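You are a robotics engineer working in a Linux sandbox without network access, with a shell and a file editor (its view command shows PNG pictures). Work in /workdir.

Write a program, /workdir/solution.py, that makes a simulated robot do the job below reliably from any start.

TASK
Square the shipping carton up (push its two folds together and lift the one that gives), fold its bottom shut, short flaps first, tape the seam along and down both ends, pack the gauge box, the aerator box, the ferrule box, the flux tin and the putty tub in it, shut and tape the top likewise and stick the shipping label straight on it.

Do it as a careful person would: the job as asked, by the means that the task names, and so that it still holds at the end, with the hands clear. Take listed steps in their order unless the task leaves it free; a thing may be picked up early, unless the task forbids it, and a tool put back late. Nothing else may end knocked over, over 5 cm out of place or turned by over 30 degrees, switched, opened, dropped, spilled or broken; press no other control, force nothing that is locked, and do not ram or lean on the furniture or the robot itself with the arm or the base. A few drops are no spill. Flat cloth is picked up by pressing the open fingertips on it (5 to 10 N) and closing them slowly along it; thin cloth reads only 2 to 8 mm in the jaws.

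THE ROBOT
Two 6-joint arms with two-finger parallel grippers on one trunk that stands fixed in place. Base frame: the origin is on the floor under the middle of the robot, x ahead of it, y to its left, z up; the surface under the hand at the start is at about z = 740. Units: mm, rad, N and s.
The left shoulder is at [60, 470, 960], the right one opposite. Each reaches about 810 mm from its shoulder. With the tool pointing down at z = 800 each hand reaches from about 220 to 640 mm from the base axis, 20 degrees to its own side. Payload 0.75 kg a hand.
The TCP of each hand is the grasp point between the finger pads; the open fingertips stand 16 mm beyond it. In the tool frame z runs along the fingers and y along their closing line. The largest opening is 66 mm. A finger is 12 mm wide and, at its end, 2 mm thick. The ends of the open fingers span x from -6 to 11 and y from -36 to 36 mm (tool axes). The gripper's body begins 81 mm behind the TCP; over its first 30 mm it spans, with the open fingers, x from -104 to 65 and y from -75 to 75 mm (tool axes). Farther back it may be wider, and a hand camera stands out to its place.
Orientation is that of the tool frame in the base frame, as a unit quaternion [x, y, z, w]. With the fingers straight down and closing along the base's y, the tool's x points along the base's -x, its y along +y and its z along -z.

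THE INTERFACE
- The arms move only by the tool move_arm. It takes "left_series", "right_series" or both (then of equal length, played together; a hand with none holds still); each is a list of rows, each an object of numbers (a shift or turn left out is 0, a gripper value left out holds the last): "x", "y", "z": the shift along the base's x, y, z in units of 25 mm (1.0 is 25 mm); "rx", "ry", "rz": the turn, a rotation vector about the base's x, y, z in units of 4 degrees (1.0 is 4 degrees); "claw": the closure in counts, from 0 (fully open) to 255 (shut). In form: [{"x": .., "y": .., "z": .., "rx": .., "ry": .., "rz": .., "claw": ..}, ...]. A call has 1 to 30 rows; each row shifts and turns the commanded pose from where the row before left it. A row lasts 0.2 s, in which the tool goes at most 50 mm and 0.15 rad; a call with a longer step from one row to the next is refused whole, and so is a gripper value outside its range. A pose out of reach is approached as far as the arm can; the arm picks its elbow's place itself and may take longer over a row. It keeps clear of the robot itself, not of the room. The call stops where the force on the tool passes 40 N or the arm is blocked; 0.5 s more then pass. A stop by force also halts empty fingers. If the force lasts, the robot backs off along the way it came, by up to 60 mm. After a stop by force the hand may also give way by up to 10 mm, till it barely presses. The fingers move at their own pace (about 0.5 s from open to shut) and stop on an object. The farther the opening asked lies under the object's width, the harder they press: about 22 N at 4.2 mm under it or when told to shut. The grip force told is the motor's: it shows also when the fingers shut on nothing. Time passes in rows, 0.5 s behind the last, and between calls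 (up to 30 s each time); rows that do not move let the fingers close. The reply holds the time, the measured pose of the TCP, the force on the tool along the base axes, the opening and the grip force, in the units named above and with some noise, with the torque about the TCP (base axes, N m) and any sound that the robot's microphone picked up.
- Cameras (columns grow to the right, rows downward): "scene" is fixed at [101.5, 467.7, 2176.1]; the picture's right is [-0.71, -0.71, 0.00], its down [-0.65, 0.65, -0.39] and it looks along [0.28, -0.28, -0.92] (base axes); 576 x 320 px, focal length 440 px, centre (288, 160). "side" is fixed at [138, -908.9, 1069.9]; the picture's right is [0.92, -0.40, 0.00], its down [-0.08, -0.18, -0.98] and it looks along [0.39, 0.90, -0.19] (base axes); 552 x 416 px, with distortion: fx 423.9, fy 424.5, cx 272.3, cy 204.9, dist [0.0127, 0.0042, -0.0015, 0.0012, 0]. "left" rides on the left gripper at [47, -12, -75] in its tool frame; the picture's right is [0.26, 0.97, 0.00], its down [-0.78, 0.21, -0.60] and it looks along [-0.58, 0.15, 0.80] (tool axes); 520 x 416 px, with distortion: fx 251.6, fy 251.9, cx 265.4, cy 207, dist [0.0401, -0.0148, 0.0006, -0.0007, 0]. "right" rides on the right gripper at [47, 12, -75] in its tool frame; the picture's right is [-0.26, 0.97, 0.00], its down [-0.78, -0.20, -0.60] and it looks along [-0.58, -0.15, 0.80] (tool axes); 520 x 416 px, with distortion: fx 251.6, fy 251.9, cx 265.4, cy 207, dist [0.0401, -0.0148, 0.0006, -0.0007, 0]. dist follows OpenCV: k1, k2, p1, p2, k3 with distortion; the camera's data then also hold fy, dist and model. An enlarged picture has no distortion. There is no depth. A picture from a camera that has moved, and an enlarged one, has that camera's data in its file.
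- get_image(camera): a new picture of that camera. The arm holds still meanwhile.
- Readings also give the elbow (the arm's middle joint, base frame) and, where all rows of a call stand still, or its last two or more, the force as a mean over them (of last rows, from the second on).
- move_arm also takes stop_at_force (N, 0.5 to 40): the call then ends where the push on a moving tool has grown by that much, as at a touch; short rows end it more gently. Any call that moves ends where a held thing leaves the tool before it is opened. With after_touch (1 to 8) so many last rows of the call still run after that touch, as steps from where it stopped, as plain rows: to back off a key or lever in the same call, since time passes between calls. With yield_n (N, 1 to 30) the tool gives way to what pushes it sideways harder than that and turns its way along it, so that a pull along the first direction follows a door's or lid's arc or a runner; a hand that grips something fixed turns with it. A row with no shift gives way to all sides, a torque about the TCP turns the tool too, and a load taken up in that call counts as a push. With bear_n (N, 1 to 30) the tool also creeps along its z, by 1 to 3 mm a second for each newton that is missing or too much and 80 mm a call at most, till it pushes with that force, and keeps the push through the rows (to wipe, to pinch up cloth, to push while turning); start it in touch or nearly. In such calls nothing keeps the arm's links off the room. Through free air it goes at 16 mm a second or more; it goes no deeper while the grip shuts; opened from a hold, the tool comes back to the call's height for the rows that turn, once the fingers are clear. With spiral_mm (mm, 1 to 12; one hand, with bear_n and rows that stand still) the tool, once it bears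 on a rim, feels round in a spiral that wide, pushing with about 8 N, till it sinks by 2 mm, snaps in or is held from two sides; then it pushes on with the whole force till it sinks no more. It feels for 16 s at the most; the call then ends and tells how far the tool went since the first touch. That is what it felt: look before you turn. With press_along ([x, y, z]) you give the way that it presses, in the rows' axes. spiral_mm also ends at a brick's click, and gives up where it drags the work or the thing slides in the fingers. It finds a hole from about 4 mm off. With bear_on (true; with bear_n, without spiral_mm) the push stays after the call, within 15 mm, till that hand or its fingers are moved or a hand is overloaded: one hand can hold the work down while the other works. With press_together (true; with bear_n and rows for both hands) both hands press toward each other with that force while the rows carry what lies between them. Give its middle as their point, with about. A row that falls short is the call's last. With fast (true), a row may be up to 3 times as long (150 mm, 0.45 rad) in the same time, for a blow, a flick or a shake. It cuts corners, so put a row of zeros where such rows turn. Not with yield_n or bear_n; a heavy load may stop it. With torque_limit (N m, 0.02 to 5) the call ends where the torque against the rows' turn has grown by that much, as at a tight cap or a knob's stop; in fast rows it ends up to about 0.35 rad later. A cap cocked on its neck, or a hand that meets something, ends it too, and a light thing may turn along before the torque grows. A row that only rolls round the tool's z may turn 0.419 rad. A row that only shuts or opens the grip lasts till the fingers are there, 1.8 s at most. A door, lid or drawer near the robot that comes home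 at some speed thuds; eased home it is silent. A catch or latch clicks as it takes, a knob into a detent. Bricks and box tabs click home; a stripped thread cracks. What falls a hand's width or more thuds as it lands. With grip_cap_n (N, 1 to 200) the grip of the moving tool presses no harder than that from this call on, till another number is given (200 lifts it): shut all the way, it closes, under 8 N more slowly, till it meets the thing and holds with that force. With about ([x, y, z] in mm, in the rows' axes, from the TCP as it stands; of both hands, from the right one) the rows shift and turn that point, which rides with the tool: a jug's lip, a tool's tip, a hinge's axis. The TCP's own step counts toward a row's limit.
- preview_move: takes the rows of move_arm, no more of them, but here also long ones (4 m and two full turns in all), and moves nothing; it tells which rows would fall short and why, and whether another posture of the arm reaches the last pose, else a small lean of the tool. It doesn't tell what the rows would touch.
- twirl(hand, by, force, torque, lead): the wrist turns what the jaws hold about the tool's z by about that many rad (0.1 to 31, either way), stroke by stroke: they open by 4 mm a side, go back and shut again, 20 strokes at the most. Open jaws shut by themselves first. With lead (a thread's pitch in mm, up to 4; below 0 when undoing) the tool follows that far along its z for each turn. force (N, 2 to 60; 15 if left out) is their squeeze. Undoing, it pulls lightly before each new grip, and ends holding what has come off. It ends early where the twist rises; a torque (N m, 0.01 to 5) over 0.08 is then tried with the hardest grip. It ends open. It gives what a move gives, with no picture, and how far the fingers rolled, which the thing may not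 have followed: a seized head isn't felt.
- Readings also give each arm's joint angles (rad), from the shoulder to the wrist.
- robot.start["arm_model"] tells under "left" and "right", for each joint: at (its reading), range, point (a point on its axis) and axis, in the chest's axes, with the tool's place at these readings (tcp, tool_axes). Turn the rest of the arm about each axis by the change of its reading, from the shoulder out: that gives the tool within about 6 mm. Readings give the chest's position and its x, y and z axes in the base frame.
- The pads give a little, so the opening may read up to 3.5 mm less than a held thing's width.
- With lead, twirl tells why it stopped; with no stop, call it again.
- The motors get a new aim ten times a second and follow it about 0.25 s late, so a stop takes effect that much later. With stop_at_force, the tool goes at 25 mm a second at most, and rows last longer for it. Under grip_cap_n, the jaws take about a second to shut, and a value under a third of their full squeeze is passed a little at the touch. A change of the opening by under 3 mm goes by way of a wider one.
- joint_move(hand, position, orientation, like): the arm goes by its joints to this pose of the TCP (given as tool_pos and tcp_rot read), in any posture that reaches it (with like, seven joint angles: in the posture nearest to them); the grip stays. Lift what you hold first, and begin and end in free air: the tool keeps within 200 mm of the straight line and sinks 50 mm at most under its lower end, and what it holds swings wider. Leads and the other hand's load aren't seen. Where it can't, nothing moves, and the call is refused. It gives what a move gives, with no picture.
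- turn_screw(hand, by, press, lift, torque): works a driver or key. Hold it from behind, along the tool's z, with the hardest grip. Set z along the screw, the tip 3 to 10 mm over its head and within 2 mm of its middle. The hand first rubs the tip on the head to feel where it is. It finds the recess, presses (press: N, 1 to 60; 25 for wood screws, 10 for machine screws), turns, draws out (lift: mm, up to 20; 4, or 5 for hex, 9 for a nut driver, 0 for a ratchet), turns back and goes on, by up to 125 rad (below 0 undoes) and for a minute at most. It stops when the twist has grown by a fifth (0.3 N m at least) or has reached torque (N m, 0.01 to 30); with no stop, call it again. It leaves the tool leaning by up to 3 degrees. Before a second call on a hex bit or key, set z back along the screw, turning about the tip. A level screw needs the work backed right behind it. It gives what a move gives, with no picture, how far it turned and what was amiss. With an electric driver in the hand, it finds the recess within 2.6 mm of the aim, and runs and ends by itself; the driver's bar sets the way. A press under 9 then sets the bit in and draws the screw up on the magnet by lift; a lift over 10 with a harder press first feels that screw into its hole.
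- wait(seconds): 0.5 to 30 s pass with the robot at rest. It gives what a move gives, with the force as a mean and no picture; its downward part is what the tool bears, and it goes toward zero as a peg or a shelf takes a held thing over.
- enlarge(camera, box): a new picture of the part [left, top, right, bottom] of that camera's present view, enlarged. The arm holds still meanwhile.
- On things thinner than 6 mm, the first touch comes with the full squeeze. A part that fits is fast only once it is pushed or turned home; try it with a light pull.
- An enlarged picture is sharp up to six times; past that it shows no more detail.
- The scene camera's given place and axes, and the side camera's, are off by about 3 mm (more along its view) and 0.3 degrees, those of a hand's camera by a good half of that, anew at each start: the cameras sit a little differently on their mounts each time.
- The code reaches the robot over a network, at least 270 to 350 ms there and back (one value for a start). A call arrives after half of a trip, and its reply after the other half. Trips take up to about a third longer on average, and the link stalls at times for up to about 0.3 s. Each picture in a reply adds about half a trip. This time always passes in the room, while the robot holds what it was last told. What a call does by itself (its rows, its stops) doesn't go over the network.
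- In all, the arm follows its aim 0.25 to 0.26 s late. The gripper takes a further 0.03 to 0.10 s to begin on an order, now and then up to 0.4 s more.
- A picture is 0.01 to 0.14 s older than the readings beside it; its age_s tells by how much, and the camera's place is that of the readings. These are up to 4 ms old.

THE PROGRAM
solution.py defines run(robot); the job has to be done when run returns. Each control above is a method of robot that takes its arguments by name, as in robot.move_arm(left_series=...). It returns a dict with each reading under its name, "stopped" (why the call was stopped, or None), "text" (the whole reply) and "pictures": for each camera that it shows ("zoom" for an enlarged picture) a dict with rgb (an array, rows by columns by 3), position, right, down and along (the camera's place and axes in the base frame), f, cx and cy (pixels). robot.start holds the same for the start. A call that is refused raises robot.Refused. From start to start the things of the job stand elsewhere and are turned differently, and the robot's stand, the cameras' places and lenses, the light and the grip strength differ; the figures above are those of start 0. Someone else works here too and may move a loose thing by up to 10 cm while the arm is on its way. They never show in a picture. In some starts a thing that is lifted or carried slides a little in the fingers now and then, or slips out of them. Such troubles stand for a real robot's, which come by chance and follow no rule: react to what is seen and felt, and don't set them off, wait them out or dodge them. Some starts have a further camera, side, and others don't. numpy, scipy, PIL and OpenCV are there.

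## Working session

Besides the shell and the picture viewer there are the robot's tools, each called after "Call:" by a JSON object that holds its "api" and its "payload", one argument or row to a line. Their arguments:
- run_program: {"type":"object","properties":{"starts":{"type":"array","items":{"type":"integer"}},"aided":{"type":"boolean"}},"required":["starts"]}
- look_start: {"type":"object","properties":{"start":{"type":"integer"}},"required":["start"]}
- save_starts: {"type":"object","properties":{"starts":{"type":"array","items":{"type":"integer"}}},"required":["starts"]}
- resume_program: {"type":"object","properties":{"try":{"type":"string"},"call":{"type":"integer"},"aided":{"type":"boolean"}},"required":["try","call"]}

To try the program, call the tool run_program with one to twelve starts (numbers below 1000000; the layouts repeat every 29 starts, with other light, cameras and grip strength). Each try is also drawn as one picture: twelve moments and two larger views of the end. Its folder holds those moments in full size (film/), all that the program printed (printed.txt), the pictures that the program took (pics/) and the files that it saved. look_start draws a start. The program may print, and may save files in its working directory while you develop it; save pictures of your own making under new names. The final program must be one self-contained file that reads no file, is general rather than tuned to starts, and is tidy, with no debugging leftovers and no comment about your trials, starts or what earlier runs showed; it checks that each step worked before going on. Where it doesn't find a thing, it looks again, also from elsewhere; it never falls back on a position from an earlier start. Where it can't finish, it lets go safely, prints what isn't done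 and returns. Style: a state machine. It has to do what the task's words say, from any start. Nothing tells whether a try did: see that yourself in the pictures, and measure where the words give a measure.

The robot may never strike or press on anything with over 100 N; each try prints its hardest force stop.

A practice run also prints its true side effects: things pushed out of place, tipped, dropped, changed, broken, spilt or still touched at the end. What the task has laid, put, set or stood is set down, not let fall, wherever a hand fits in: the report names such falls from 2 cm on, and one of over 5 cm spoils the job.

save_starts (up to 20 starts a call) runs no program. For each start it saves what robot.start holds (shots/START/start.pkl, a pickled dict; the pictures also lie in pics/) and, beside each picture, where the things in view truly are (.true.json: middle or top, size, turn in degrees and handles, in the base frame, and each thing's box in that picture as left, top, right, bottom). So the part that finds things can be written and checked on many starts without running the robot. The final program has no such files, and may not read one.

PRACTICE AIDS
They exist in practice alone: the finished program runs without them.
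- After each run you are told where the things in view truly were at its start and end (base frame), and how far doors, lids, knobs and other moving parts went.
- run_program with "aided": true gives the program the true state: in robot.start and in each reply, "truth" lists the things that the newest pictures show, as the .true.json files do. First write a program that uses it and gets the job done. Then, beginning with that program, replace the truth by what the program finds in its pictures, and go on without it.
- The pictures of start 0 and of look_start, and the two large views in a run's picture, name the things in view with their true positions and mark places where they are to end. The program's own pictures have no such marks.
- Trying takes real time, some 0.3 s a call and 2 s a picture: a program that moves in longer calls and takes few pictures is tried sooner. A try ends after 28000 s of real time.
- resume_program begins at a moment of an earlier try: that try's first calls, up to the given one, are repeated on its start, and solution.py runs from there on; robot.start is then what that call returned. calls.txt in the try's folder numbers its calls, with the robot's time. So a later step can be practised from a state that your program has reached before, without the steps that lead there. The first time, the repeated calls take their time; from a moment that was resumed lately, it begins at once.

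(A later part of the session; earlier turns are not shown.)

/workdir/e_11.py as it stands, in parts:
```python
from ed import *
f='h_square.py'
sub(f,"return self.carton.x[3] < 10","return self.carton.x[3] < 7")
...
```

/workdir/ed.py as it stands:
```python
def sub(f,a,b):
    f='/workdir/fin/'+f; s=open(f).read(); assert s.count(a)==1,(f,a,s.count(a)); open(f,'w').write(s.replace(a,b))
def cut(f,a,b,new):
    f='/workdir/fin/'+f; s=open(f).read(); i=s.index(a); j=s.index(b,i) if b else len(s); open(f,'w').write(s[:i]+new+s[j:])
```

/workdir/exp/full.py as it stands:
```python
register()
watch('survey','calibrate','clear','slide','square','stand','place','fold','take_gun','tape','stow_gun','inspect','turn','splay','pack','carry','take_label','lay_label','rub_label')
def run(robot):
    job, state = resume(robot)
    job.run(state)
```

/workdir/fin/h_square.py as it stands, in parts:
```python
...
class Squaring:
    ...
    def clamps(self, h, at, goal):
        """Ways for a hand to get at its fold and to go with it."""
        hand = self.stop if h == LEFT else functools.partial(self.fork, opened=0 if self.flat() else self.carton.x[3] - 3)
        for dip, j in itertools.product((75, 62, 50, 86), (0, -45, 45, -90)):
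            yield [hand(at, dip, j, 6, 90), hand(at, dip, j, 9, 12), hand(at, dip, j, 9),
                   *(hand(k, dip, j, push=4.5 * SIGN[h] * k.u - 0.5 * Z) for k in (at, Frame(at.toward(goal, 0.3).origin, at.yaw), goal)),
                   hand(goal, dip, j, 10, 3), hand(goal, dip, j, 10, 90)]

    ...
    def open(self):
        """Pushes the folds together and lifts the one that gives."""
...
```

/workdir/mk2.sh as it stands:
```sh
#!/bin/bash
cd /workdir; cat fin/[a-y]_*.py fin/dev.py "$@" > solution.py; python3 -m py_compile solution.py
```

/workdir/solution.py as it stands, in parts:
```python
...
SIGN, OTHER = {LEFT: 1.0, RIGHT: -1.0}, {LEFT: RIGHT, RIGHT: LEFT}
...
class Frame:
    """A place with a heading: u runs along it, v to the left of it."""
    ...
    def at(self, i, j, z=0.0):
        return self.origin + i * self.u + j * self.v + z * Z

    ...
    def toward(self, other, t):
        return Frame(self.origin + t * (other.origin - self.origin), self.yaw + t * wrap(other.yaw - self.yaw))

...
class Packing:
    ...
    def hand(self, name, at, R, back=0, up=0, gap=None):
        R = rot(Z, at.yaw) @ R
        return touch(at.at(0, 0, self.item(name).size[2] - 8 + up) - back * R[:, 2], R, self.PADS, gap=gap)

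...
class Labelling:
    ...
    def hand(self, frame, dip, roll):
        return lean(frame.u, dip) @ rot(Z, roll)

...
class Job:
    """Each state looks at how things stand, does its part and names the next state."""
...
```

```bash
cd /workdir && cat > e_13.py <<'E'
from ed import *
f='h_square.py'
sub(f,"""                   *(hand(k, dip, j, push=4.5 * SIGN[h] * k.u - 0.5 * Z) for k in (at, Frame(at.toward(goal, 0.3).origin, at.yaw), goal)),
""","""                   *(hand(k, dip, j, 0, 2 * (h == LEFT), 4.5 * SIGN[h] * k.u - 0.5 * Z)
                     for k in (at, Frame(at.toward(goal, 0.3).origin, at.yaw), goal)),
""")
open('fin/z_run.py','w').write('''

def run(robot):
    Job(robot).run()
''')
E
python3 e_13.py; cat > mk3.sh <<'E'
#!/bin/bash
# the clean build
cd /workdir; cat fin/[a-z]_*.py > solution.py; python3 -m py_compile solution.py
E
chmod +x mk3.sh; ./mk2.sh exp/full.py; (python3 dry2.py 13 | grep -v JUMP | tail -15) & (python3 dry2.py 22 | grep -v JUMP | tail -15); wait
```

```text
13 t1234 ga[325, 462] fe[325, 366] pu[485, 354] site[480, -40, -97] | fold(arms=3) take_gun(r:gun=3) fold2(arms=3) take_label(r:table=-3)
22 t1249 ga[318, 332] fl[398, 332] pu[502, 464] site[480, -10, -90] | fold(arms=3) take_gun(r:gun=3) fold2(arms=3) take_label(r:table=-3)
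```

Call:
{"api": "run_program", "payload": {
  "starts": [158,159,160,161,164,166,167,168,175,178,182,186],
  "aided": true
}}

```text
start 158: the program ran to its end; ended at 1622 s after 683 calls; force stops 0; side effects: none; picture: runs/070_start158/film.png
truly, at the start (base frame, mm): shipping carton middle [406.0, 24.0, 742.0], turned -78.0 degrees; gauge box middle [325.0, 267.0, 758.0], turned 6.0 degrees; shipping carton inside top [362.0, 15.0, 828.0], turned -78.0 degrees; aerator box middle [411.0, 349.0, 755.0], turned 100.0 degrees; ferrule box middle [449.0, 222.0, 754.0], turned -36.0 degrees; flux tin middle [440.0, 432.0, 752.0], turned 111.0 degrees; putty tub middle [625.0, 321.0, 759.0], turned -39.0 degrees; shipping label middle [704.0, -311.0, 815.0], turned -95.0 degrees; shipping carton front bottom flap middle [314.0, 5.0, 742.0], turned to 0.0 degrees (shut 90.0, open 0.0); shipping carton left bottom flap middle [311.0, 40.0, 749.0], turned to 0.0 degrees (shut 90.0, open 0.0); shipping carton back bottom flap middle [350.0, -161.0, 752.0], turned to 0.0 degrees (shut 90.0, open 0.0); shipping carton left wall middle [398.0, 59.0, 749.0], turned to 2.0 degrees (shut 90.0, open 0.0); shipping carton back wall middle [442.0, -142.0, 752.0], turned to 178.0 degrees (shut 90.0, open 0.0); shipping carton left top flap middle [486.0, 78.0, 749.0], turned to 0.0 degrees (shut 90.0, open 0.0); shipping carton front top flap middle [498.0, 44.0, 742.0], turned to 0.0 degrees (shut 90.0, open 0.0); shipping carton back top flap middle [533.0, -122.0, 752.0], turned to 0.0 degrees (shut 90.0, open 0.0)
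truly, at the end (base frame, mm): shipping carton middle [357.0, -173.0, 792.0], turned 152.0 degrees; gauge box middle [378.0, -49.0, 765.0], turned 61.0 degrees; shipping carton inside top [398.0, -97.0, 748.0], turned 152.0 degrees; aerator box middle [441.0, -75.0, 761.0], turned 63.0 degrees; ferrule box middle [406.0, -137.0, 760.0], turned 63.0 degrees; flux tin middle [380.0, -44.0, 795.0], turned 142.0 degrees; putty tub middle [345.0, -114.0, 766.0], turned -160.0 degrees; shipping label middle [384.0, -135.0, 845.0], turned -119.0 degrees; red tape gun middle [440.0, -432.0, 769.0], turned 17.0 degrees; shipping carton front top flap middle [378.0, -135.0, 843.0], turned to 90.2 degrees (shut 90.0, open 0.0); shipping carton right top flap middle [328.0, -58.0, 839.0], turned to 89.9 degrees (shut 90.0, open 0.0); shipping carton left top flap middle [466.0, -134.0, 835.0], turned to 95.6 degrees (shut 90.0, open 0.0); shipping carton front bottom flap middle [378.0, -135.0, 742.0], turned to 90.0 degrees (shut 90.0, open 0.0); shipping carton right wall middle [290.0, -38.0, 792.0], turned to 88.7 degrees (shut 90.0, open 0.0); shipping carton back top flap middle [416.0, -57.0, 843.0], turned to 90.1 degrees (shut 90.0, open 0.0); shipping carton left wall middle [504.0, -154.0, 792.0], turned to 88.7 degrees (shut 90.0, open 0.0)
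truly, parts that move: shipping carton front bottom flap turns from 90 (shut) to 0 (open) degrees: 0 at the start, -1.4 to 90.5 on the way, 90 at the end; shipping carton left bottom flap turns from 90 (shut) to 0 (open) degrees: 0 at the start, -18.6 to 156.9 on the way, 89.7 at the end; shipping carton back bottom flap turns from 90 (shut) to 0 (open) degrees: 0 at the start, -1.5 to 90.6 on the way, 90 at the end; shipping carton left wall turns from 90 (shut) to 0 (open) degrees: 2 at the start, 2 to 135 on the way, 88.7 at the end; shipping carton back wall turns from 90 (shut) to 0 (open) degrees: 178 at the start, 45 to 178 on the way, 91.3 at the end; shipping carton left top flap turns from 90 (shut) to 0 (open) degrees: 0 at the start, 0 to 156.8 on the way, 95.6 at the end; shipping carton front top flap turns from 90 (shut) to 0 (open) degrees: 0 at the start, -105.7 to 90.5 on the way, 90.2 at the end; shipping carton back top flap turns from 90 (shut) to 0 (open) degrees: 0 at the start, -102.7 to 90.4 on the way, 90.1 at the end

start 159: the program ran to its end; ended at 1692 s after 722 calls; force stops 1, the hardest at 43 N; side effects: none; picture: runs/070_start159/film.png
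truly, at the start (base frame, mm): shipping carton middle [439.0, -28.0, 742.0], turned -108.0 degrees; gauge box middle [635.0, 246.0, 758.0], turned -153.0 degrees; shipping carton inside top [396.0, -14.0, 828.0], turned -108.0 degrees; aerator box middle [495.0, 185.0, 755.0], turned -38.0 degrees; ferrule box middle [636.0, -88.0, 754.0], turned 3.0 degrees; flux tin middle [342.0, 251.0, 752.0], turned 134.0 degrees; putty tub middle [498.0, 357.0, 759.0], turned 68.0 degrees; shipping label middle [598.0, -272.0, 815.0], turned -105.0 degrees; shipping carton left bottom flap middle [364.0, 33.0, 749.0], turned to 0.0 degrees (shut 90.0, open 0.0); shipping carton left wall middle [449.0, 6.0, 749.0], turned to 2.0 degrees (shut 90.0, open 0.0); shipping carton front bottom flap middle [349.0, 1.0, 742.0], turned to 0.0 degrees (shut 90.0, open 0.0); red tape gun middle [444.0, -491.0, 769.0], turned 10.0 degrees; shipping carton left top flap middle [535.0, -21.0, 749.0], turned to 0.0 degrees (shut 90.0, open 0.0); shipping carton front top flap middle [528.0, -56.0, 742.0], turned to 0.0 degrees (shut 90.0, open 0.0)
truly, at the end (base frame, mm): shipping carton middle [376.0, -175.0, 792.0], turned 160.0 degrees; gauge box middle [377.0, -48.0, 765.0], turned -110.0 degrees; aerator box middle [444.0, -63.0, 761.0], turned 71.0 degrees; flux tin middle [375.0, -49.0, 795.0], turned -155.0 degrees; putty tub middle [353.0, -119.0, 766.0], turned -42.0 degrees; shipping label middle [392.0, -132.0, 845.0], turned -110.0 degrees; red tape gun middle [448.0, -496.0, 769.0], turned 11.0 degrees; shipping carton front top flap middle [391.0, -134.0, 843.0], turned to 90.1 degrees (shut 90.0, open 0.0); shipping carton right top flap middle [330.0, -64.0, 839.0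], turned to 89.9 degrees (shut 90.0, open 0.0); shipping carton front bottom flap middle [391.0, -134.0, 742.0], turned to 90.0 degrees (shut 90.0, open 0.0); shipping carton right wall middle [289.0, -50.0, 792.0], turned to 87.9 degrees (shut 90.0, open 0.0); shipping carton left top flap middle [477.0, -120.0, 837.0], turned to 93.0 degrees (shut 90.0, open 0.0); shipping carton back top flap middle [415.0, -50.0, 843.0], turned to 90.1 degrees (shut 90.0, open 0.0); shipping carton left wall middle [518.0, -133.0, 792.0], turned to 87.9 degrees (shut 90.0, open 0.0)
truly, parts that move: shipping carton left bottom flap turns from 90 (shut) to 0 (open) degrees: 0 at the start, -17.7 to 156.4 on the way, 89.7 at the end; shipping carton left wall turns from 90 (shut) to 0 (open) degrees: 2 at the start, 2 to 135 on the way, 87.9 at the end; shipping carton front bottom flap turns from 90 (shut) to 0 (open) degrees: 0 at the start, -0.6 to 90.4 on the way, 90 at the end; shipping carton left top flap turns from 90 (shut) to 0 (open) degrees: 0 at the start, 0 to 152.9 on the way, 93 at the end; shipping carton front top flap turns from 90 (shut) to 0 (open) degrees: 0 at the start, -102.8 to 90.4 on the way, 90.1 at the end; shipping carton right bottom flap turns from 90 (shut) to 0 (open) degrees: -0 at the start, -14 to 158.6 on the way, 89.7 at the end; shipping carton right wall turns from 90 (shut) to 0 (open) degrees: 2 at the start, 2 to 135 on the way, 87.9 at the end; shipping carton back bottom flap turns from 90 (shut) to 0 (open) degrees: 0 at the start, -1.4 to 90.5 on the way, 90 at the end
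take_label: a move was cut short: stopped in row 2 (right hand): the force on the tool passed its limit at 43 N (the reading

start 160: the program ran to its end; ended at 1743 s after 782 calls; force stops 0; side effects: none; picture: runs/070_start160/film.png
truly, at the start (base frame, mm): shipping carton middle [488.0, -7.0, 742.0], turned -87.0 degrees; gauge box middle [335.0, 358.0, 758.0], turned 168.0 degrees; shipping carton inside top [443.0, -10.0, 828.0], turned -87.0 degrees; aerator box middle [601.0, 275.0, 755.0], turned -17.0 degrees; ferrule box middle [498.0, 234.0, 754.0], turned 122.0 degrees; flux tin middle [503.0, 367.0, 752.0], turned -37.0 degrees; putty tub middle [379.0, 246.0, 759.0], turned 8.0 degrees; shipping label middle [698.0, -391.0, 815.0], turned -83.0 degrees; shipping carton back bottom flap middle [402.0, -182.0, 752.0], turned to 0.0 degrees (shut 90.0, open 0.0); shipping carton front bottom flap middle [394.0, -12.0, 742.0], turned to 0.0 degrees (shut 90.0, open 0.0); shipping carton left bottom flap middle [396.0, 23.0, 749.0], turned to 0.0 degrees (shut 90.0, open 0.0); shipping carton right bottom flap middle [408.0, -217.0, 745.0], turned to -0.0 degrees (shut 90.0, open 0.0); shipping carton back wall middle [496.0, -177.0, 752.0], turned to 178.0 degrees (shut 90.0, open 0.0); shipping carton left wall middle [486.0, 28.0, 749.0], turned to 2.0 degrees (shut 90.0, open 0.0); shipping carton right wall middle [498.0, -212.0, 745.0], turned to 2.0 degrees (shut 90.0, open 0.0); shipping carton back top flap middle [590.0, -173.0, 752.0], turned to 0.0 degrees (shut 90.0, open 0.0)
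truly, at the end (base frame, mm): shipping carton middle [348.0, -166.0, 792.0], turned 152.0 degrees; gauge box middle [369.0, -46.0, 765.0], turned 63.0 degrees; shipping carton inside top [388.0, -89.0, 748.0], turned 152.0 degrees; aerator box middle [435.0, -68.0, 761.0], turned -119.0 degrees; ferrule box middle [396.0, -131.0, 760.0], turned -119.0 degrees; flux tin middle [370.0, -42.0, 795.0], turned -4.0 degrees; putty tub middle [342.0, -114.0, 765.0], turned -110.0 degrees; shipping label middle [374.0, -123.0, 845.0], turned -117.0 degrees; shipping carton front top flap middle [368.0, -128.0, 843.0], turned to 90.2 degrees (shut 90.0, open 0.0); red tape gun middle [445.0, -489.0, 769.0], turned 11.0 degrees; shipping carton right top flap middle [320.0, -55.0, 839.0], turned to 89.9 degrees (shut 90.0, open 0.0); shipping carton front bottom flap middle [368.0, -128.0, 742.0], turned to 90.0 degrees (shut 90.0, open 0.0); shipping carton left top flap middle [460.0, -126.0, 836.0], turned to 94.5 degrees (shut 90.0, open 0.0); shipping carton right wall middle [282.0, -34.0, 792.0], turned to 91.3 degrees (shut 90.0, open 0.0); shipping carton back top flap middle [412.0, -53.0, 843.0], turned to 90.1 degrees (shut 90.0, open 0.0); shipping carton left wall middle [498.0, -147.0, 792.0], turned to 91.3 degrees (shut 90.0, open 0.0)
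truly, parts that move: shipping carton back bottom flap turns from 90 (shut) to 0 (open) degrees: 0 at the start, -26.3 to 90.4 on the way, 90 at the end; shipping carton front bottom flap turns from 90 (shut) to 0 (open) degrees: 0 at the start, -40.3 to 90.4 on the way, 90 at the end; shipping carton left bottom flap turns from 90 (shut) to 0 (open) degrees: 0 at the start, -18 to 154.6 on the way, 89.7 at the end; shipping carton right bottom flap turns from 90 (shut) to 0 (open) degrees: -0 at the start, -13.5 to 158.8 on the way, 89.8 at the end; shipping carton back wall turns from 90 (shut) to 0 (open) degrees: 178 at the start, 45 to 178 on the way, 88.7 at the end; shipping carton left wall turns from 90 (shut) to 0 (open) degrees: 2 at the start, 2 to 135 on the way, 91.3 at the end; shipping carton right wall turns from 90 (shut) to 0 (open) degrees: 2 at the start, 2 to 135 on the way, 91.3 at the end; shipping carton back top flap turns from 90 (shut) to 0 (open) degrees: 0 at the start, -106.5 to 90.3 on the way, 90.1 at the end
pack: the fingers missed the ferrule box

start 161: the program ran to its end; ended at 564 s after 263 calls; force stops 0; side effects: none; picture: runs/070_start161/film.png
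truly, at the start (base frame, mm): shipping carton middle [425.0, 85.0, 742.0], turned -90.0 degrees; gauge box middle [422.0, 314.0, 758.0], turned -143.0 degrees; shipping carton inside top [380.0, 85.0, 828.0], turned -90.0 degrees; aerator box middle [537.0, 458.0, 755.0], turned 135.0 degrees; ferrule box middle [648.0, 235.0, 754.0], turned 143.0 degrees; flux tin middle [658.0, 333.0, 752.0], turned 55.0 degrees; putty tub middle [618.0, 110.0, 759.0], turned -19.0 degrees; shipping label middle [645.0, -275.0, 815.0], turned -90.0 degrees; shipping carton back bottom flap middle [331.0, -85.0, 752.0], turned to 0.0 degrees (shut 90.0, open 0.0); shipping carton back wall middle [425.0, -85.0, 752.0], turned to 178.0 degrees (shut 90.0, open 0.0); shipping carton right bottom flap middle [335.0, -120.0, 745.0], turned to -0.0 degrees (shut 90.0, open 0.0); shipping carton front bottom flap middle [331.0, 85.0, 742.0], turned to 0.0 degrees (shut 90.0, open 0.0); shipping carton right wall middle [425.0, -120.0, 745.0], turned to 2.0 degrees (shut 90.0, open 0.0); shipping carton left bottom flap middle [335.0, 120.0, 749.0], turned to 0.0 degrees (shut 90.0, open 0.0); shipping carton left wall middle [425.0, 120.0, 749.0], turned to 2.0 degrees (shut 90.0, open 0.0); shipping carton back top flap middle [519.0, -85.0, 752.0], turned to 0.0 degrees (shut 90.0, open 0.0)
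truly, at the end (base frame, mm): shipping carton middle [481.0, 44.0, 742.0], turned -103.0 degrees; gauge box middle [422.0, 314.0, 758.0], turned -143.0 degrees; shipping carton inside top [438.0, 55.0, 828.0], turned -103.0 degrees; aerator box middle [537.0, 458.0, 755.0], turned 135.0 degrees; ferrule box middle [347.0, 395.0, 754.0], turned 90.0 degrees; flux tin middle [341.0, 486.0, 752.0], turned 146.0 degrees; putty tub middle [419.0, 440.0, 759.0], turned 71.0 degrees; shipping label middle [645.0, -275.0, 815.0], turned -90.0 degrees; red tape gun middle [444.0, -391.0, 769.0], turned 10.0 degrees; shipping carton right bottom flap middle [346.0, -134.0, 745.0], turned to -0.1 degrees (shut 90.0, open 0.0); shipping carton back bottom flap middle [351.0, -99.0, 751.0], turned to 0.4 degrees (shut 90.0, open 0.0); shipping carton right wall middle [434.0, -155.0, 745.0], turned to 2.0 degrees (shut 90.0, open 0.0); shipping carton left bottom flap middle [402.0, 100.0, 748.0], turned to 0.3 degrees (shut 90.0, open 0.0); shipping carton back wall middle [442.0, -121.0, 752.0], turned to 178.0 degrees (shut 90.0, open 0.0)
truly, parts that move: shipping carton back bottom flap turns from 90 (shut) to 0 (open) degrees: 0 at the start, 0 to 0.4 on the way, 0.4 at the end; shipping carton back wall turns from 90 (shut) to 0 (open) degrees: 178 at the start, 178 to 178 on the way, 178 at the end; shipping carton right bottom flap turns from 90 (shut) to 0 (open) degrees: -0 at the start, -0.1 to 0.1 on the way, -0.1 at the end; shipping carton front bottom flap turns from 90 (shut) to 0 (open) degrees: 0 at the start, 0 to 0 on the way, -0 at the end; shipping carton right wall turns from 90 (shut) to 0 (open) degrees: 2 at the start, 2 to 2 on the way, 2 at the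 end; shipping carton left bottom flap turns from 90 (shut) to 0 (open) degrees: 0 at the start, 0 to 0.3 on the way, 0.3 at the end; shipping carton left wall turns from 90 (shut) to 0 (open) degrees: 2 at the start, 2 to 2 on the way, 2 at the end; shipping carton back top flap turns from 90 (shut) to 0 (open) degrees: 0 at the start, 0 to 0 on the way, 0 at the end
Not done: squaring the carton up
Not done: folding its bottom
Not done: taping its bottom
Not done: packing the five items
Not done: folding its top
Not done: taping its top
Not done: sticking the label on

start 164: the program ran to its end; ended at 1636 s after 700 calls; force stops 0; side effects: none; picture: runs/070_start164/film.png
truly, at the start (base frame, mm): shipping carton middle [413.0, -105.0, 742.0], turned -72.0 degrees; gauge box middle [364.0, 180.0, 758.0], turned -7.0 degrees; shipping carton inside top [370.0, -119.0, 828.0], turned -72.0 degrees; aerator box middle [505.0, 350.0, 755.0], turned -160.0 degrees; ferrule box middle [462.0, 106.0, 754.0], turned -40.0 degrees; flux tin middle [347.0, 309.0, 752.0], turned -65.0 degrees; putty tub middle [494.0, 198.0, 759.0], turned -161.0 degrees; shipping label middle [722.0, -446.0, 815.0], turned -72.0 degrees; shipping carton left wall middle [402.0, -72.0, 749.0], turned to 2.0 degrees (shut 90.0, open 0.0); shipping carton left bottom flap middle [317.0, -99.0, 749.0], turned to 0.0 degrees (shut 90.0, open 0.0); shipping carton front bottom flap middle [323.0, -134.0, 742.0], turned to 0.0 degrees (shut 90.0, open 0.0); shipping carton left top flap middle [488.0, -45.0, 749.0], turned to 0.0 degrees (shut 90.0, open 0.0); shipping carton back wall middle [464.0, -267.0, 752.0], turned to 178.0 degrees (shut 90.0, open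 0.0); shipping carton front top flap middle [502.0, -77.0, 742.0], turned to 0.0 degrees (shut 90.0, open 0.0); shipping carton back bottom flap middle [374.0, -296.0, 752.0], turned to 0.0 degrees (shut 90.0, open 0.0); shipping carton right wall middle [475.0, -301.0, 745.0], turned to 2.0 degrees (shut 90.0, open 0.0)
truly, at the end (base frame, mm): shipping carton middle [355.0, -165.0, 792.0], turned 152.0 degrees; gauge box middle [378.0, -39.0, 765.0], turned 63.0 degrees; shipping carton inside top [395.0, -88.0, 748.0], turned 152.0 degrees; aerator box middle [442.0, -67.0, 761.0], turned -118.0 degrees; ferrule box middle [406.0, -130.0, 760.0], turned 61.0 degrees; flux tin middle [379.0, -39.0, 795.0], turned -2.0 degrees; putty tub middle [350.0, -110.0, 765.0], turned 90.0 degrees; shipping label middle [382.0, -123.0, 845.0], turned -117.0 degrees; shipping carton front top flap middle [375.0, -127.0, 843.0], turned to 90.2 degrees (shut 90.0, open 0.0); shipping carton right top flap middle [327.0, -53.0, 839.0], turned to 89.9 degrees (shut 90.0, open 0.0); red tape gun middle [494.0, -550.0, 769.0], turned 11.0 degrees; shipping carton front bottom flap middle [375.0, -127.0, 742.0], turned to 90.0 degrees (shut 90.0, open 0.0); shipping carton left top flap middle [467.0, -125.0, 835.0], turned to 95.0 degrees (shut 90.0, open 0.0); shipping carton right wall middle [289.0, -32.0, 792.0], turned to 91.3 degrees (shut 90.0, open 0.0); shipping carton back top flap middle [419.0, -51.0, 843.0], turned to 90.2 degrees (shut 90.0, open 0.0); shipping carton left wall middle [505.0, -145.0, 792.0], turned to 91.3 degrees (shut 90.0, open 0.0)
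truly, parts that move: shipping carton left wall turns from 90 (shut) to 0 (open) degrees: 2 at the start, 2 to 135 on the way, 91.3 at the end; shipping carton left bottom flap turns from 90 (shut) to 0 (open) degrees: 0 at the start, -17.7 to 159.5 on the way, 89.7 at the end; shipping carton front bottom flap turns from 90 (shut) to 0 (open) degrees: 0 at the start, -40.7 to 90.6 on the way, 90 at the end; shipping carton left top flap turns from 90 (shut) to 0 (open) degrees: 0 at the start, 0 to 157.3 on the way, 95 at the end; shipping carton back wall turns from 90 (shut) to 0 (open) degrees: 178 at the start, 45 to 178 on the way, 88.7 at the end; shipping carton front top flap turns from 90 (shut) to 0 (open) degrees: 0 at the start, -102.7 to 91 on the way, 90.2 at the end; shipping carton back bottom flap turns from 90 (shut) to 0 (open) degrees: 0 at the start, -23.3 to 90.4 on the way, 90 at the end; shipping carton right wall turns from 90 (shut) to 0 (open) degrees: 2 at the start, 2 to 135 on the way, 91.3 at the end

start 166: the program ran to its end; ended at 1626 s after 705 calls; force stops 0; side effects: none; picture: runs/070_start166/film.png
truly, at the start (base frame, mm): shipping carton middle [439.0, -49.0, 742.0], turned -99.0 degrees; gauge box middle [300.0, 127.0, 758.0], turned 101.0 degrees; shipping carton inside top [395.0, -42.0, 828.0], turned -99.0 degrees; aerator box middle [385.0, 374.0, 755.0], turned -57.0 degrees; ferrule box middle [589.0, 352.0, 754.0], turned 128.0 degrees; flux tin middle [481.0, 306.0, 752.0], turned 112.0 degrees; putty tub middle [452.0, 208.0, 759.0], turned -151.0 degrees; shipping label middle [703.0, -366.0, 815.0], turned -81.0 degrees; shipping carton front bottom flap middle [346.0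, -35.0, 742.0], turned to 0.0 degrees (shut 90.0, open 0.0); shipping carton left bottom flap middle [356.0, 0.0, 749.0], turned to 0.0 degrees (shut 90.0, open 0.0); shipping carton back bottom flap middle [320.0, -202.0, 752.0], turned to 0.0 degrees (shut 90.0, open 0.0); shipping carton left wall middle [444.0, -14.0, 749.0], turned to 2.0 degrees (shut 90.0, open 0.0); shipping carton back wall middle [413.0, -217.0, 752.0], turned to 178.0 degrees (shut 90.0, open 0.0); shipping carton right bottom flap middle [319.0, -238.0, 745.0], turned to -0.0 degrees (shut 90.0, open 0.0); shipping carton left top flap middle [533.0, -28.0, 749.0], turned to 0.0 degrees (shut 90.0, open 0.0); shipping carton front top flap middle [532.0, -63.0, 742.0], turned to 0.0 degrees (shut 90.0, open 0.0)
truly, at the end (base frame, mm): shipping carton middle [359.0, -169.0, 792.0], turned 152.0 degrees; gauge box middle [377.0, -47.0, 765.0], turned 62.0 degrees; shipping carton inside top [399.0, -92.0, 748.0], turned 152.0 degrees; aerator box middle [438.0, -67.0, 761.0], turned -118.0 degrees; ferrule box middle [405.0, -129.0, 760.0], turned -116.0 degrees; flux tin middle [376.0, -40.0, 795.0], turned 174.0 degrees; putty tub middle [343.0, -109.0, 766.0], turned 29.0 degrees; shipping label middle [380.0, -129.0, 845.0], turned -119.0 degrees; shipping carton front top flap middle [379.0, -131.0, 843.0], turned to 90.2 degrees (shut 90.0, open 0.0); red tape gun middle [449.0, -492.0, 769.0], turned 11.0 degrees; shipping carton right top flap middle [328.0, -53.0, 839.0], turned to 89.9 degrees (shut 90.0, open 0.0); shipping carton left top flap middle [466.0, -129.0, 835.0], turned to 95.0 degrees (shut 90.0, open 0.0); shipping carton front bottom flap middle [379.0, -131.0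, 742.0], turned to 90.0 degrees (shut 90.0, open 0.0); shipping carton right wall middle [289.0, -35.0, 792.0], turned to 88.0 degrees (shut 90.0, open 0.0); shipping carton back top flap middle [414.0, -51.0, 843.0], turned to 90.1 degrees (shut 90.0, open 0.0); shipping carton left wall middle [505.0, -147.0, 792.0], turned to 88.0 degrees (shut 90.0, open 0.0)
truly, parts that move: shipping carton front bottom flap turns from 90 (shut) to 0 (open) degrees: 0 at the start, -1.5 to 90.5 on the way, 90 at the end; shipping carton left bottom flap turns from 90 (shut) to 0 (open) degrees: 0 at the start, -18.6 to 157.6 on the way, 89.7 at the end; shipping carton back bottom flap turns from 90 (shut) to 0 (open) degrees: 0 at the start, -2 to 90.4 on the way, 90 at the end; shipping carton left wall turns from 90 (shut) to 0 (open) degrees: 2 at the start, 2 to 135 on the way, 88 at the end; shipping carton back wall turns from 90 (shut) to 0 (open) degrees: 178 at the start, 45 to 178 on the way, 92 at the end; shipping carton right bottom flap turns from 90 (shut) to 0 (open) degrees: -0 at the start, -14.3 to 158.3 on the way, 89.8 at the end; shipping carton left top flap turns from 90 (shut) to 0 (open) degrees: 0 at the start, 0 to 160.7 on the way, 95 at the end; shipping carton front top flap turns from 90 (shut) to 0 (open) degrees: 0 at the start, -104.6 to 90.4 on the way, 90.2 at the end
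take_gun: a move was cut short: stopped in row 10 (right hand): the held thing left the tool; the commanded pose is now th
take_gun: a move was cut short: stopped in row 8 (right hand): the held thing left the tool; the commanded pose is now the

start 167: the program ran to its end; ended at 1828 s after 777 calls; force stops 1, the hardest at 45 N; side effects: none; picture: runs/070_start167/film.png
truly, at the start (base frame, mm): shipping carton middle [425.0, 100.0, 742.0], turned -87.0 degrees; gauge box middle [403.0, 310.0, 758.0], turned -20.0 degrees; shipping carton inside top [380.0, 97.0, 828.0], turned -87.0 degrees; aerator box middle [434.0, 407.0, 755.0], turned -100.0 degrees; ferrule box middle [318.0, 434.0, 754.0], turned -66.0 degrees; flux tin middle [612.0, 287.0, 752.0], turned -71.0 degrees; putty tub middle [663.0, 98.0, 759.0], turned -145.0 degrees; shipping label middle [667.0, -279.0, 815.0], turned -98.0 degrees; shipping carton back bottom flap middle [339.0, -75.0, 752.0], turned to 0.0 degrees (shut 90.0, open 0.0); shipping carton back wall middle [433.0, -70.0, 752.0], turned to 178.0 degrees (shut 90.0, open 0.0); shipping carton right bottom flap middle [344.0, -109.0, 745.0], turned to -0.0 degrees (shut 90.0, open 0.0); shipping carton front bottom flap middle [331.0, 95.0, 742.0], turned to 0.0 degrees (shut 90.0, open 0.0); shipping carton right wall middle [434.0, -105.0, 745.0], turned to 2.0 degrees (shut 90.0, open 0.0); shipping carton left bottom flap middle [333.0, 130.0, 749.0], turned to 0.0 degrees (shut 90.0, open 0.0); shipping carton left wall middle [423.0, 135.0, 749.0], turned to 2.0 degrees (shut 90.0, open 0.0); shipping carton back top flap middle [526.0, -66.0, 752.0], turned to 0.0 degrees (shut 90.0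, open 0.0)
truly, at the end (base frame, mm): shipping carton middle [389.0, -189.0, 792.0], turned 161.0 degrees; gauge box middle [386.0, -63.0, 765.0], turned 71.0 degrees; aerator box middle [452.0, -77.0, 761.0], turned -107.0 degrees; ferrule box middle [428.0, -146.0, 760.0], turned 73.0 degrees; flux tin middle [386.0, -60.0, 795.0], turned 0.0 degrees; putty tub middle [362.0, -136.0, 766.0], turned 105.0 degrees; shipping label middle [408.0, -151.0, 845.0], turned -109.0 degrees; red tape gun middle [444.0, -383.0, 769.0], turned 17.0 degrees; shipping carton front top flap middle [402.0, -148.0, 843.0], turned to 90.2 degrees (shut 90.0, open 0.0); shipping carton right top flap middle [339.0, -79.0, 839.0], turned to 89.9 degrees (shut 90.0, open 0.0); shipping carton right wall middle [298.0, -67.0, 792.0], turned to 88.0 degrees (shut 90.0, open 0.0); shipping carton front bottom flap middle [402.0, -148.0, 742.0], turned to 90.0 degrees (shut 90.0, open 0.0); shipping carton left top flap middle [488.0, -132.0, 836.0], turned to 93.7 degrees (shut 90.0, open 0.0); shipping carton back top flap middle [425.0, -63.0, 843.0], turned to 90.1 degrees (shut 90.0, open 0.0)
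truly, parts that move: shipping carton back bottom flap turns from 90 (shut) to 0 (open) degrees: 0 at the start, -1.5 to 90.4 on the way, 90 at the end; shipping carton back wall turns from 90 (shut) to 0 (open) degrees: 178 at the start, 45 to 178 on the way, 92 at the end; shipping carton right bottom flap turns from 90 (shut) to 0 (open) degrees: -0 at the start, -12.6 to 156.8 on the way, 89.7 at the end; shipping carton front bottom flap turns from 90 (shut) to 0 (open) degrees: 0 at the start, -0.6 to 90.4 on the way, 90 at the end; shipping carton right wall turns from 90 (shut) to 0 (open) degrees: 2 at the start, 2 to 135 on the way, 88 at the end; shipping carton left bottom flap turns from 90 (shut) to 0 (open) degrees: 0 at the start, -18.2 to 155.7 on the way, 89.7 at the end; shipping carton left wall turns from 90 (shut) to 0 (open) degrees: 2 at the start, 2 to 135 on the way, 88 at the end; shipping carton back top flap turns from 90 (shut) to 0 (open) degrees: 0 at the start, -102.2 to 90.3 on the way, 90.1 at the end
take_label: a move was cut short: stopped in row 2 (right hand): the force on the tool passed its limit at 45 N (the reading

start 168: the program ran to its end; ended at 1613 s after 681 calls; force stops 0; side effects: none; picture: runs/070_start168/film.png
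truly, at the start (base frame, mm): shipping carton middle [356.0, 89.0, 742.0], turned -89.0 degrees; gauge box middle [394.0, 296.0, 758.0], turned -87.0 degrees; shipping carton inside top [312.0, 88.0, 828.0], turned -89.0 degrees; aerator box middle [321.0, 405.0, 755.0], turned -92.0 degrees; ferrule box middle [578.0, 155.0, 754.0], turned 157.0 degrees; flux tin middle [444.0, 421.0, 752.0], turned 8.0 degrees; putty tub middle [518.0, 237.0, 759.0], turned 80.0 degrees; shipping label middle [602.0, -284.0, 815.0], turned -90.0 degrees; shipping carton back bottom flap middle [266.0, -83.0, 752.0], turned to 0.0 degrees (shut 90.0, open 0.0); shipping carton back wall middle [360.0, -81.0, 752.0], turned to 178.0 degrees (shut 90.0, open 0.0); shipping carton front bottom flap middle [263.0, 87.0, 742.0], turned to 0.0 degrees (shut 90.0, open 0.0); shipping carton left bottom flap middle [266.0, 122.0, 749.0], turned to 0.0 degrees (shut 90.0, open 0.0); shipping carton back top flap middle [454.0, -79.0, 752.0], turned to 0.0 degrees (shut 90.0, open 0.0); shipping carton left wall middle [356.0, 124.0, 749.0], turned to 2.0 degrees (shut 90.0, open 0.0); shipping carton left top flap middle [445.0, 126.0, 749.0], turned to 0.0 degrees (shut 90.0, open 0.0); shipping carton front top flap middle [450.0, 91.0, 742.0], turned to 0.0 degrees (shut 90.0, open 0.0)
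truly, at the end (base frame, mm): shipping carton middle [359.0, -173.0, 792.0], turned 152.0 degrees; gauge box middle [376.0, -43.0, 765.0], turned 62.0 degrees; shipping carton inside top [400.0, -96.0, 748.0], turned 152.0 degrees; aerator box middle [438.0, -74.0, 761.0], turned -116.0 degrees; ferrule box middle [405.0, -135.0, 760.0], turned 64.0 degrees; flux tin middle [377.0, -43.0, 795.0], turned 40.0 degrees; putty tub middle [343.0, -113.0, 766.0], turned -35.0 degrees; shipping label middle [381.0, -130.0, 845.0], turned -118.0 degrees; red tape gun middle [440.0, -433.0, 769.0], turned 17.0 degrees; shipping carton front top flap middle [379.0, -135.0, 843.0], turned to 90.2 degrees (shut 90.0, open 0.0); shipping carton right top flap middle [328.0, -57.0, 839.0], turned to 89.9 degrees (shut 90.0, open 0.0); shipping carton left top flap middle [467.0, -133.0, 834.0], turned to 96.9 degrees (shut 90.0, open 0.0); shipping carton front bottom flap middle [379.0, -135.0, 742.0], turned to 90.0 degrees (shut 90.0, open 0.0); shipping carton right wall middle [289.0, -38.0, 792.0], turned to 88.0 degrees (shut 90.0, open 0.0); shipping carton back top flap middle [415.0, -55.0, 843.0], turned to 90.1 degrees (shut 90.0, open 0.0); shipping carton left wall middle [505.0, -152.0, 792.0], turned to 88.0 degrees (shut 90.0, open 0.0)
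truly, parts that move: shipping carton back bottom flap turns from 90 (shut) to 0 (open) degrees: 0 at the start, 0 to 90.4 on the way, 90 at the end; shipping carton back wall turns from 90 (shut) to 0 (open) degrees: 178 at the start, 45 to 178 on the way, 92 at the end; shipping carton front bottom flap turns from 90 (shut) to 0 (open) degrees: 0 at the start, 0 to 90.5 on the way, 90 at the end; shipping carton left bottom flap turns from 90 (shut) to 0 (open) degrees: 0 at the start, -18.5 to 152 on the way, 89.7 at the end; shipping carton back top flap turns from 90 (shut) to 0 (open) degrees: 0 at the start, -100.8 to 90.3 on the way, 90.1 at the end; shipping carton left wall turns from 90 (shut) to 0 (open) degrees: 2 at the start, 2 to 135 on the way, 88 at the end; shipping carton left top flap turns from 90 (shut) to 0 (open) degrees: 0 at the start, 0 to 158.9 on the way, 96.9 at the end; shipping carton front top flap turns from 90 (shut) to 0 (open) degrees: 0 at the start, -106 to 90.5 on the way, 90.2 at the end

start 175: the program ran to its end; ended at 1564 s after 681 calls; force stops 0; side effects: none; picture: runs/070_start175/film.png
truly, at the start (base frame, mm): shipping carton middle [436.0, -150.0, 742.0], turned -62.0 degrees; gauge box middle [580.0, 297.0, 758.0], turned -95.0 degrees; shipping carton inside top [397.0, -171.0, 828.0], turned -62.0 degrees; aerator box middle [397.0, 50.0, 755.0], turned -95.0 degrees; ferrule box middle [575.0, 39.0, 754.0], turned 124.0 degrees; flux tin middle [665.0, 182.0, 752.0], turned 111.0 degrees; putty tub middle [486.0, 147.0, 759.0], turned 10.0 degrees; shipping label middle [740.0, -405.0, 815.0], turned -86.0 degrees; shipping carton left bottom flap middle [340.0, -161.0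, 749.0], turned to 0.0 degrees (shut 90.0, open 0.0); shipping carton left wall middle [420.0, -119.0, 749.0], turned to 2.0 degrees (shut 90.0, open 0.0); shipping carton left top flap middle [499.0, -77.0, 749.0], turned to 0.0 degrees (shut 90.0, open 0.0); shipping carton front bottom flap middle [353.0, -194.0, 742.0], turned to 0.0 degrees (shut 90.0, open 0.0); shipping carton front top flap middle [519.0, -106.0, 742.0], turned to 0.0 degrees (shut 90.0, open 0.0); shipping carton back bottom flap middle [432.0, -344.0, 752.0], turned to 0.0 degrees (shut 90.0, open 0.0); shipping carton back wall middle [515.0, -300.0, 752.0], turned to 178.0 degrees (shut 90.0, open 0.0); shipping carton right bottom flap middle [452.0, -373.0, 745.0], turned to -0.0 degrees (shut 90.0, open 0.0)
truly, at the end (base frame, mm): shipping carton middle [359.0, -177.0, 792.0], turned 151.0 degrees; gauge box middle [377.0, -52.0, 765.0], turned -119.0 degrees; shipping carton inside top [401.0, -101.0, 748.0], turned 151.0 degrees; aerator box middle [439.0, -77.0, 761.0], turned 61.0 degrees; ferrule box middle [405.0, -141.0, 760.0], turned 63.0 degrees; flux tin middle [376.0, -53.0, 795.0], turned 141.0 degrees; putty tub middle [346.0, -112.0, 766.0], turned -168.0 degrees; shipping label middle [382.0, -136.0, 845.0], turned -119.0 degrees; shipping carton front top flap middle [380.0, -139.0, 843.0], turned to 90.2 degrees (shut 90.0, open 0.0); shipping carton right top flap middle [330.0, -61.0, 839.0], turned to 89.9 degrees (shut 90.0, open 0.0); shipping carton left top flap middle [467.0, -138.0, 836.0], turned to 93.9 degrees (shut 90.0, open 0.0); shipping carton front bottom flap middle [380.0, -139.0, 742.0], turned to 90.0 degrees (shut 90.0, open 0.0); red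 tape gun middle [492.0, -543.0, 769.0], turned 9.0 degrees; shipping carton right wall middle [291.0, -41.0, 792.0], turned to 87.9 degrees (shut 90.0, open 0.0); shipping carton back top flap middle [416.0, -60.0, 843.0], turned to 90.1 degrees (shut 90.0, open 0.0); shipping carton left wall middle [505.0, -157.0, 792.0], turned to 87.9 degrees (shut 90.0, open 0.0)
truly, parts that move: shipping carton left bottom flap turns from 90 (shut) to 0 (open) degrees: 0 at the start, -18.8 to 158.2 on the way, 89.7 at the end; shipping carton left wall turns from 90 (shut) to 0 (open) degrees: 2 at the start, 2 to 135 on the way, 87.9 at the end; shipping carton left top flap turns from 90 (shut) to 0 (open) degrees: 0 at the start, 0 to 154.1 on the way, 93.9 at the end; shipping carton front bottom flap turns from 90 (shut) to 0 (open) degrees: 0 at the start, -1.1 to 90.4 on the way, 90 at the end; shipping carton front top flap turns from 90 (shut) to 0 (open) degrees: 0 at the start, -102.9 to 90.4 on the way, 90.2 at the end; shipping carton back bottom flap turns from 90 (shut) to 0 (open) degrees: 0 at the start, -1.6 to 90.5 on the way, 90 at the end; shipping carton back wall turns from 90 (shut) to 0 (open) degrees: 178 at the start, 45 to 178 on the way, 92.1 at the end; shipping carton right bottom flap turns from 90 (shut) to 0 (open) degrees: -0 at the start, -13 to 161.9 on the way, 89.7 at the end

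start 178: the program ran to its end; ended at 1595 s after 687 calls; force stops 0; side effects: none; picture: runs/070_start178/film.png
truly, at the start (base frame, mm): shipping carton middle [445.0, -24.0, 742.0], turned -98.0 degrees; gauge box middle [410.0, 257.0, 758.0], turned -125.0 degrees; shipping carton inside top [401.0, -18.0, 828.0], turned -98.0 degrees; aerator box middle [541.0, 210.0, 755.0], turned 96.0 degrees; ferrule box middle [617.0, 213.0, 754.0], turned -108.0 degrees; flux tin middle [386.0, 354.0, 752.0], turned 176.0 degrees; putty tub middle [562.0, 388.0, 759.0], turned 41.0 degrees; shipping label middle [764.0, -389.0, 815.0], turned -72.0 degrees; shipping carton back bottom flap middle [329.0, -179.0, 752.0], turned to 0.0 degrees (shut 90.0, open 0.0); shipping carton front bottom flap middle [352.0, -11.0, 742.0], turned to 0.0 degrees (shut 90.0, open 0.0); shipping carton left bottom flap middle [361.0, 23.0, 749.0], turned to 0.0 degrees (shut 90.0, open 0.0); shipping carton back wall middle [422.0, -192.0, 752.0], turned to 178.0 degrees (shut 90.0, open 0.0); shipping carton left wall middle [450.0, 11.0, 749.0], turned to 2.0 degrees (shut 90.0, open 0.0); shipping carton back top flap middle [515.0, -205.0, 752.0], turned to 0.0 degrees (shut 90.0, open 0.0); shipping carton front top flap middle [538.0, -37.0, 742.0], turned to 0.0 degrees (shut 90.0, open 0.0); shipping carton left top flap middle [539.0, -2.0, 749.0], turned to 0.0 degrees (shut 90.0, open 0.0)
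truly, at the end (base frame, mm): shipping carton middle [362.0, -177.0, 792.0], turned 152.0 degrees; gauge box middle [381.0, -50.0, 765.0], turned -118.0 degrees; aerator box middle [441.0, -76.0, 761.0], turned -118.0 degrees; ferrule box middle [409.0, -136.0, 760.0], turned 64.0 degrees; flux tin middle [381.0, -49.0, 795.0], turned -113.0 degrees; putty tub middle [346.0, -117.0, 766.0], turned -109.0 degrees; shipping label middle [381.0, -135.0, 845.0], turned -118.0 degrees; shipping carton front top flap middle [383.0, -139.0, 843.0], turned to 90.2 degrees (shut 90.0, open 0.0); red tape gun middle [490.0, -486.0, 769.0], turned 17.0 degrees; shipping carton right top flap middle [332.0, -60.0, 839.0], turned to 89.9 degrees (shut 90.0, open 0.0); shipping carton left top flap middle [469.0, -137.0, 835.0], turned to 95.3 degrees (shut 90.0, open 0.0); shipping carton right wall middle [293.0, -41.0, 792.0], turned to 87.8 degrees (shut 90.0, open 0.0); shipping carton back top flap middle [418.0, -59.0, 843.0], turned to 90.1 degrees (shut 90.0, open 0.0); shipping carton left wall middle [508.0, -156.0, 792.0], turned to 87.8 degrees (shut 90.0, open 0.0); shipping carton left bottom flap middle [469.0, -137.0, 745.0], turned to 89.7 degrees (shut 90.0, open 0.0)
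truly, parts that move: shipping carton back bottom flap turns from 90 (shut) to 0 (open) degrees: 0 at the start, -1.5 to 90.4 on the way, 90 at the end; shipping carton front bottom flap turns from 90 (shut) to 0 (open) degrees: 0 at the start, -0.7 to 90.5 on the way, 90 at the end; shipping carton left bottom flap turns from 90 (shut) to 0 (open) degrees: 0 at the start, -19.5 to 158.3 on the way, 89.7 at the end; shipping carton back wall turns from 90 (shut) to 0 (open) degrees: 178 at the start, 45 to 178 on the way, 92.2 at the end; shipping carton left wall turns from 90 (shut) to 0 (open) degrees: 2 at the start, 2 to 135 on the way, 87.8 at the end; shipping carton back top flap turns from 90 (shut) to 0 (open) degrees: 0 at the start, -102.8 to 90.3 on the way, 90.1 at the end; shipping carton front top flap turns from 90 (shut) to 0 (open) degrees: 0 at the start, -104.8 to 90.4 on the way, 90.2 at the end; shipping carton left top flap turns from 90 (shut) to 0 (open) degrees: 0 at the start, 0 to 158.7 on the way, 95.3 at the end
pack: the fingers missed the flux tin

start 182: the program ran to its end; ended at 990 s after 422 calls; force stops 0; side effects: none; picture: runs/070_start182/film.png
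truly, at the start (base frame, mm): gauge box middle [413.0, 167.0, 758.0], turned -170.0 degrees; shipping carton inside top [434.0, -56.0, 828.0], turned -100.0 degrees; aerator box middle [430.0, 380.0, 755.0], turned -165.0 degrees; ferrule box middle [511.0, 271.0, 754.0], turned 96.0 degrees; flux tin middle [609.0, 278.0, 752.0], turned -147.0 degrees; putty tub middle [645.0, 175.0, 759.0], turned 98.0 degrees; shipping label middle [708.0, -382.0, 815.0], turned -86.0 degrees; shipping carton back bottom flap middle [355.0, -214.0, 752.0], turned to 0.0 degrees (shut 90.0, open 0.0); shipping carton front bottom flap middle [386.0, -47.0, 742.0], turned to 0.0 degrees (shut 90.0, open 0.0); shipping carton left bottom flap middle [396.0, -13.0, 749.0], turned to 0.0 degrees (shut 90.0, open 0.0); shipping carton right bottom flap middle [352.0, -249.0, 745.0], turned to -0.0 degrees (shut 90.0, open 0.0); shipping carton back wall middle [447.0, -231.0, 752.0], turned to 178.0 degrees (shut 90.0, open 0.0); shipping carton left wall middle [484.0, -30.0, 749.0], turned to 2.0 degrees (shut 90.0, open 0.0); shipping carton right wall middle [441.0, -266.0, 745.0], turned to 2.0 degrees (shut 90.0, open 0.0); shipping carton back top flap middle [539.0, -248.0, 752.0], turned to 0.0 degrees (shut 90.0, open 0.0); shipping carton front top flap middle [570.0, -81.0, 742.0], turned to 0.0 degrees (shut 90.0, open 0.0)
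truly, at the end (base frame, mm): shipping carton middle [317.0, -97.0, 876.0], turned -41.0 degrees; gauge box middle [341.0, 412.0, 758.0], turned -90.0 degrees; shipping carton inside top [373.0, -31.0, 921.0], turned -41.0 degrees; aerator box middle [430.0, 380.0, 755.0], turned -165.0 degrees; ferrule box middle [340.0, 314.0, 754.0], turned 89.0 degrees; flux tin middle [413.0, 301.0, 752.0], turned -57.0 degrees; putty tub middle [509.0, 411.0, 759.0], turned -172.0 degrees; shipping label middle [708.0, -382.0, 815.0], turned -86.0 degrees; shipping carton front bottom flap middle [339.0, -70.0, 953.0], turned to 53.6 degrees (shut 90.0, open 0.0); shipping carton left wall middle [284.0, 47.0, 876.0], turned to 87.8 degrees (shut 90.0, open 0.0); red tape gun middle [490.0, -484.0, 769.0], turned 17.0 degrees; shipping carton front top flap middle [316.0, -97.0, 783.0], turned to -0.5 degrees (shut 90.0, open 0.0); shipping carton right bottom flap middle [437.0, -84.0, 918.0], turned to 97.3 degrees (shut 90.0, open 0.0); shipping carton left bottom flap middle [315.0, 17.0, 920.0], turned to 94.7 degrees (shut 90.0, open 0.0); shipping carton right wall middle [468.0, -113.0, 876.0], turned to 87.8 degrees (shut 90.0, open 0.0); shipping carton left top flap middle [284.0, 46.0, 787.0], turned to 1.1 degrees (shut 90.0, open 0.0)
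truly, parts that move: shipping carton back bottom flap turns from 90 (shut) to 0 (open) degrees: 0 at the start, -25.4 to 90.7 on the way, 53.6 at the end; shipping carton front bottom flap turns from 90 (shut) to 0 (open) degrees: 0 at the start, -37.7 to 90.6 on the way, 53.6 at the end; shipping carton left bottom flap turns from 90 (shut) to 0 (open) degrees: 0 at the start, -18.4 to 158 on the way, 94.7 at the end; shipping carton right bottom flap turns from 90 (shut) to 0 (open) degrees: -0 at the start, -12.4 to 160.6 on the way, 97.3 at the end; shipping carton back wall turns from 90 (shut) to 0 (open) degrees: 178 at the start, 45 to 178 on the way, 92.2 at the end; shipping carton left wall turns from 90 (shut) to 0 (open) degrees: 2 at the start, 2 to 135 on the way, 87.8 at the end; shipping carton right wall turns from 90 (shut) to 0 (open) degrees: 2 at the start, 2 to 135 on the way, 87.8 at the end; shipping carton back top flap turns from 90 (shut) to 0 (open) degrees: 0 at the start, -0.1 to 2 on the way, 0.1 at the end
take_gun: a move was cut short: stopped in row 9 (right hand): the held thing left the tool; the commanded pose is now the
tape: the right arm has no good way to do the next move
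tape: the right arm has no good way to do the next move
tape: the right arm has no good way to do the next move
tape: the right arm has no good way to do the next move
tape: the right arm has no good way to do the next move
tape: the right arm has no good way to do the next move
tape: the right arm has no good way to do the next move
tape: the right arm has no good way to do the next move
Not done: taping its bottom
Not done: packing the five items
Not done: folding its top
Not done: taping its top
Not done: sticking the label on

start 186: the program ran to its end; ended at 1732 s after 751 calls; force stops 0; side effects: none; picture: runs/070_start186/film.png
truly, at the start (base frame, mm): shipping carton middle [383.0, -56.0, 742.0], turned -64.0 degrees; gauge box middle [390.0, 232.0, 758.0], turned -116.0 degrees; shipping carton inside top [343.0, -76.0, 828.0], turned -64.0 degrees; aerator box middle [499.0, 333.0, 755.0], turned 77.0 degrees; ferrule box middle [611.0, 237.0, 754.0], turned 39.0 degrees; flux tin middle [353.0, 342.0, 752.0], turned 116.0 degrees; putty tub middle [484.0, 213.0, 759.0], turned -154.0 degrees; shipping label middle [718.0, -409.0, 815.0], turned -83.0 degrees; shipping carton left top flap middle [448.0, 15.0, 749.0], turned to 0.0 degrees (shut 90.0, open 0.0); shipping carton left wall middle [367.0, -24.0, 749.0], turned to 2.0 degrees (shut 90.0, open 0.0); shipping carton left bottom flap middle [287.0, -64.0, 749.0], turned to 0.0 degrees (shut 90.0, open 0.0); shipping carton front bottom flap middle [299.0, -97.0, 742.0], turned to 0.0 degrees (shut 90.0, open 0.0); shipping carton front top flap middle [467.0, -14.0, 742.0], turned to 0.0 degrees (shut 90.0, open 0.0); shipping carton back bottom flap middle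 [373.0, -250.0, 752.0], turned to 0.0 degrees (shut 90.0, open 0.0); shipping carton back wall middle [458.0, -208.0, 752.0], turned to 178.0 degrees (shut 90.0, open 0.0); shipping carton back top flap middle [542.0, -167.0, 752.0], turned to 0.0 degrees (shut 90.0, open 0.0)
truly, at the end (base frame, mm): shipping carton middle [353.0, -169.0, 792.0], turned 152.0 degrees; gauge box middle [374.0, -43.0, 765.0], turned -117.0 degrees; shipping carton inside top [393.0, -92.0, 748.0], turned 152.0 degrees; aerator box middle [435.0, -69.0, 761.0], turned -116.0 degrees; ferrule box middle [401.0, -132.0, 760.0], turned -116.0 degrees; flux tin middle [373.0, -41.0, 795.0], turned 179.0 degrees; putty tub middle [338.0, -112.0, 766.0], turned 89.0 degrees; shipping label middle [376.0, -130.0, 845.0], turned -118.0 degrees; shipping carton front top flap middle [373.0, -131.0, 843.0], turned to 90.2 degrees (shut 90.0, open 0.0); red tape gun middle [444.0, -545.0, 769.0], turned 10.0 degrees; shipping carton right top flap middle [322.0, -54.0, 839.0], turned to 89.9 degrees (shut 90.0, open 0.0); shipping carton left top flap middle [461.0, -129.0, 835.0], turned to 94.8 degrees (shut 90.0, open 0.0); shipping carton front bottom flap middle [373.0, -131.0, 742.0], turned to 90.0 degrees (shut 90.0, open 0.0); shipping carton right wall middle [283.0, -35.0, 792.0], turned to 88.5 degrees (shut 90.0, open 0.0); shipping carton back top flap middle [410.0, -51.0, 843.0], turned to 90.1 degrees (shut 90.0, open 0.0); shipping carton left wall middle [499.0, -147.0, 792.0], turned to 88.5 degrees (shut 90.0, open 0.0)
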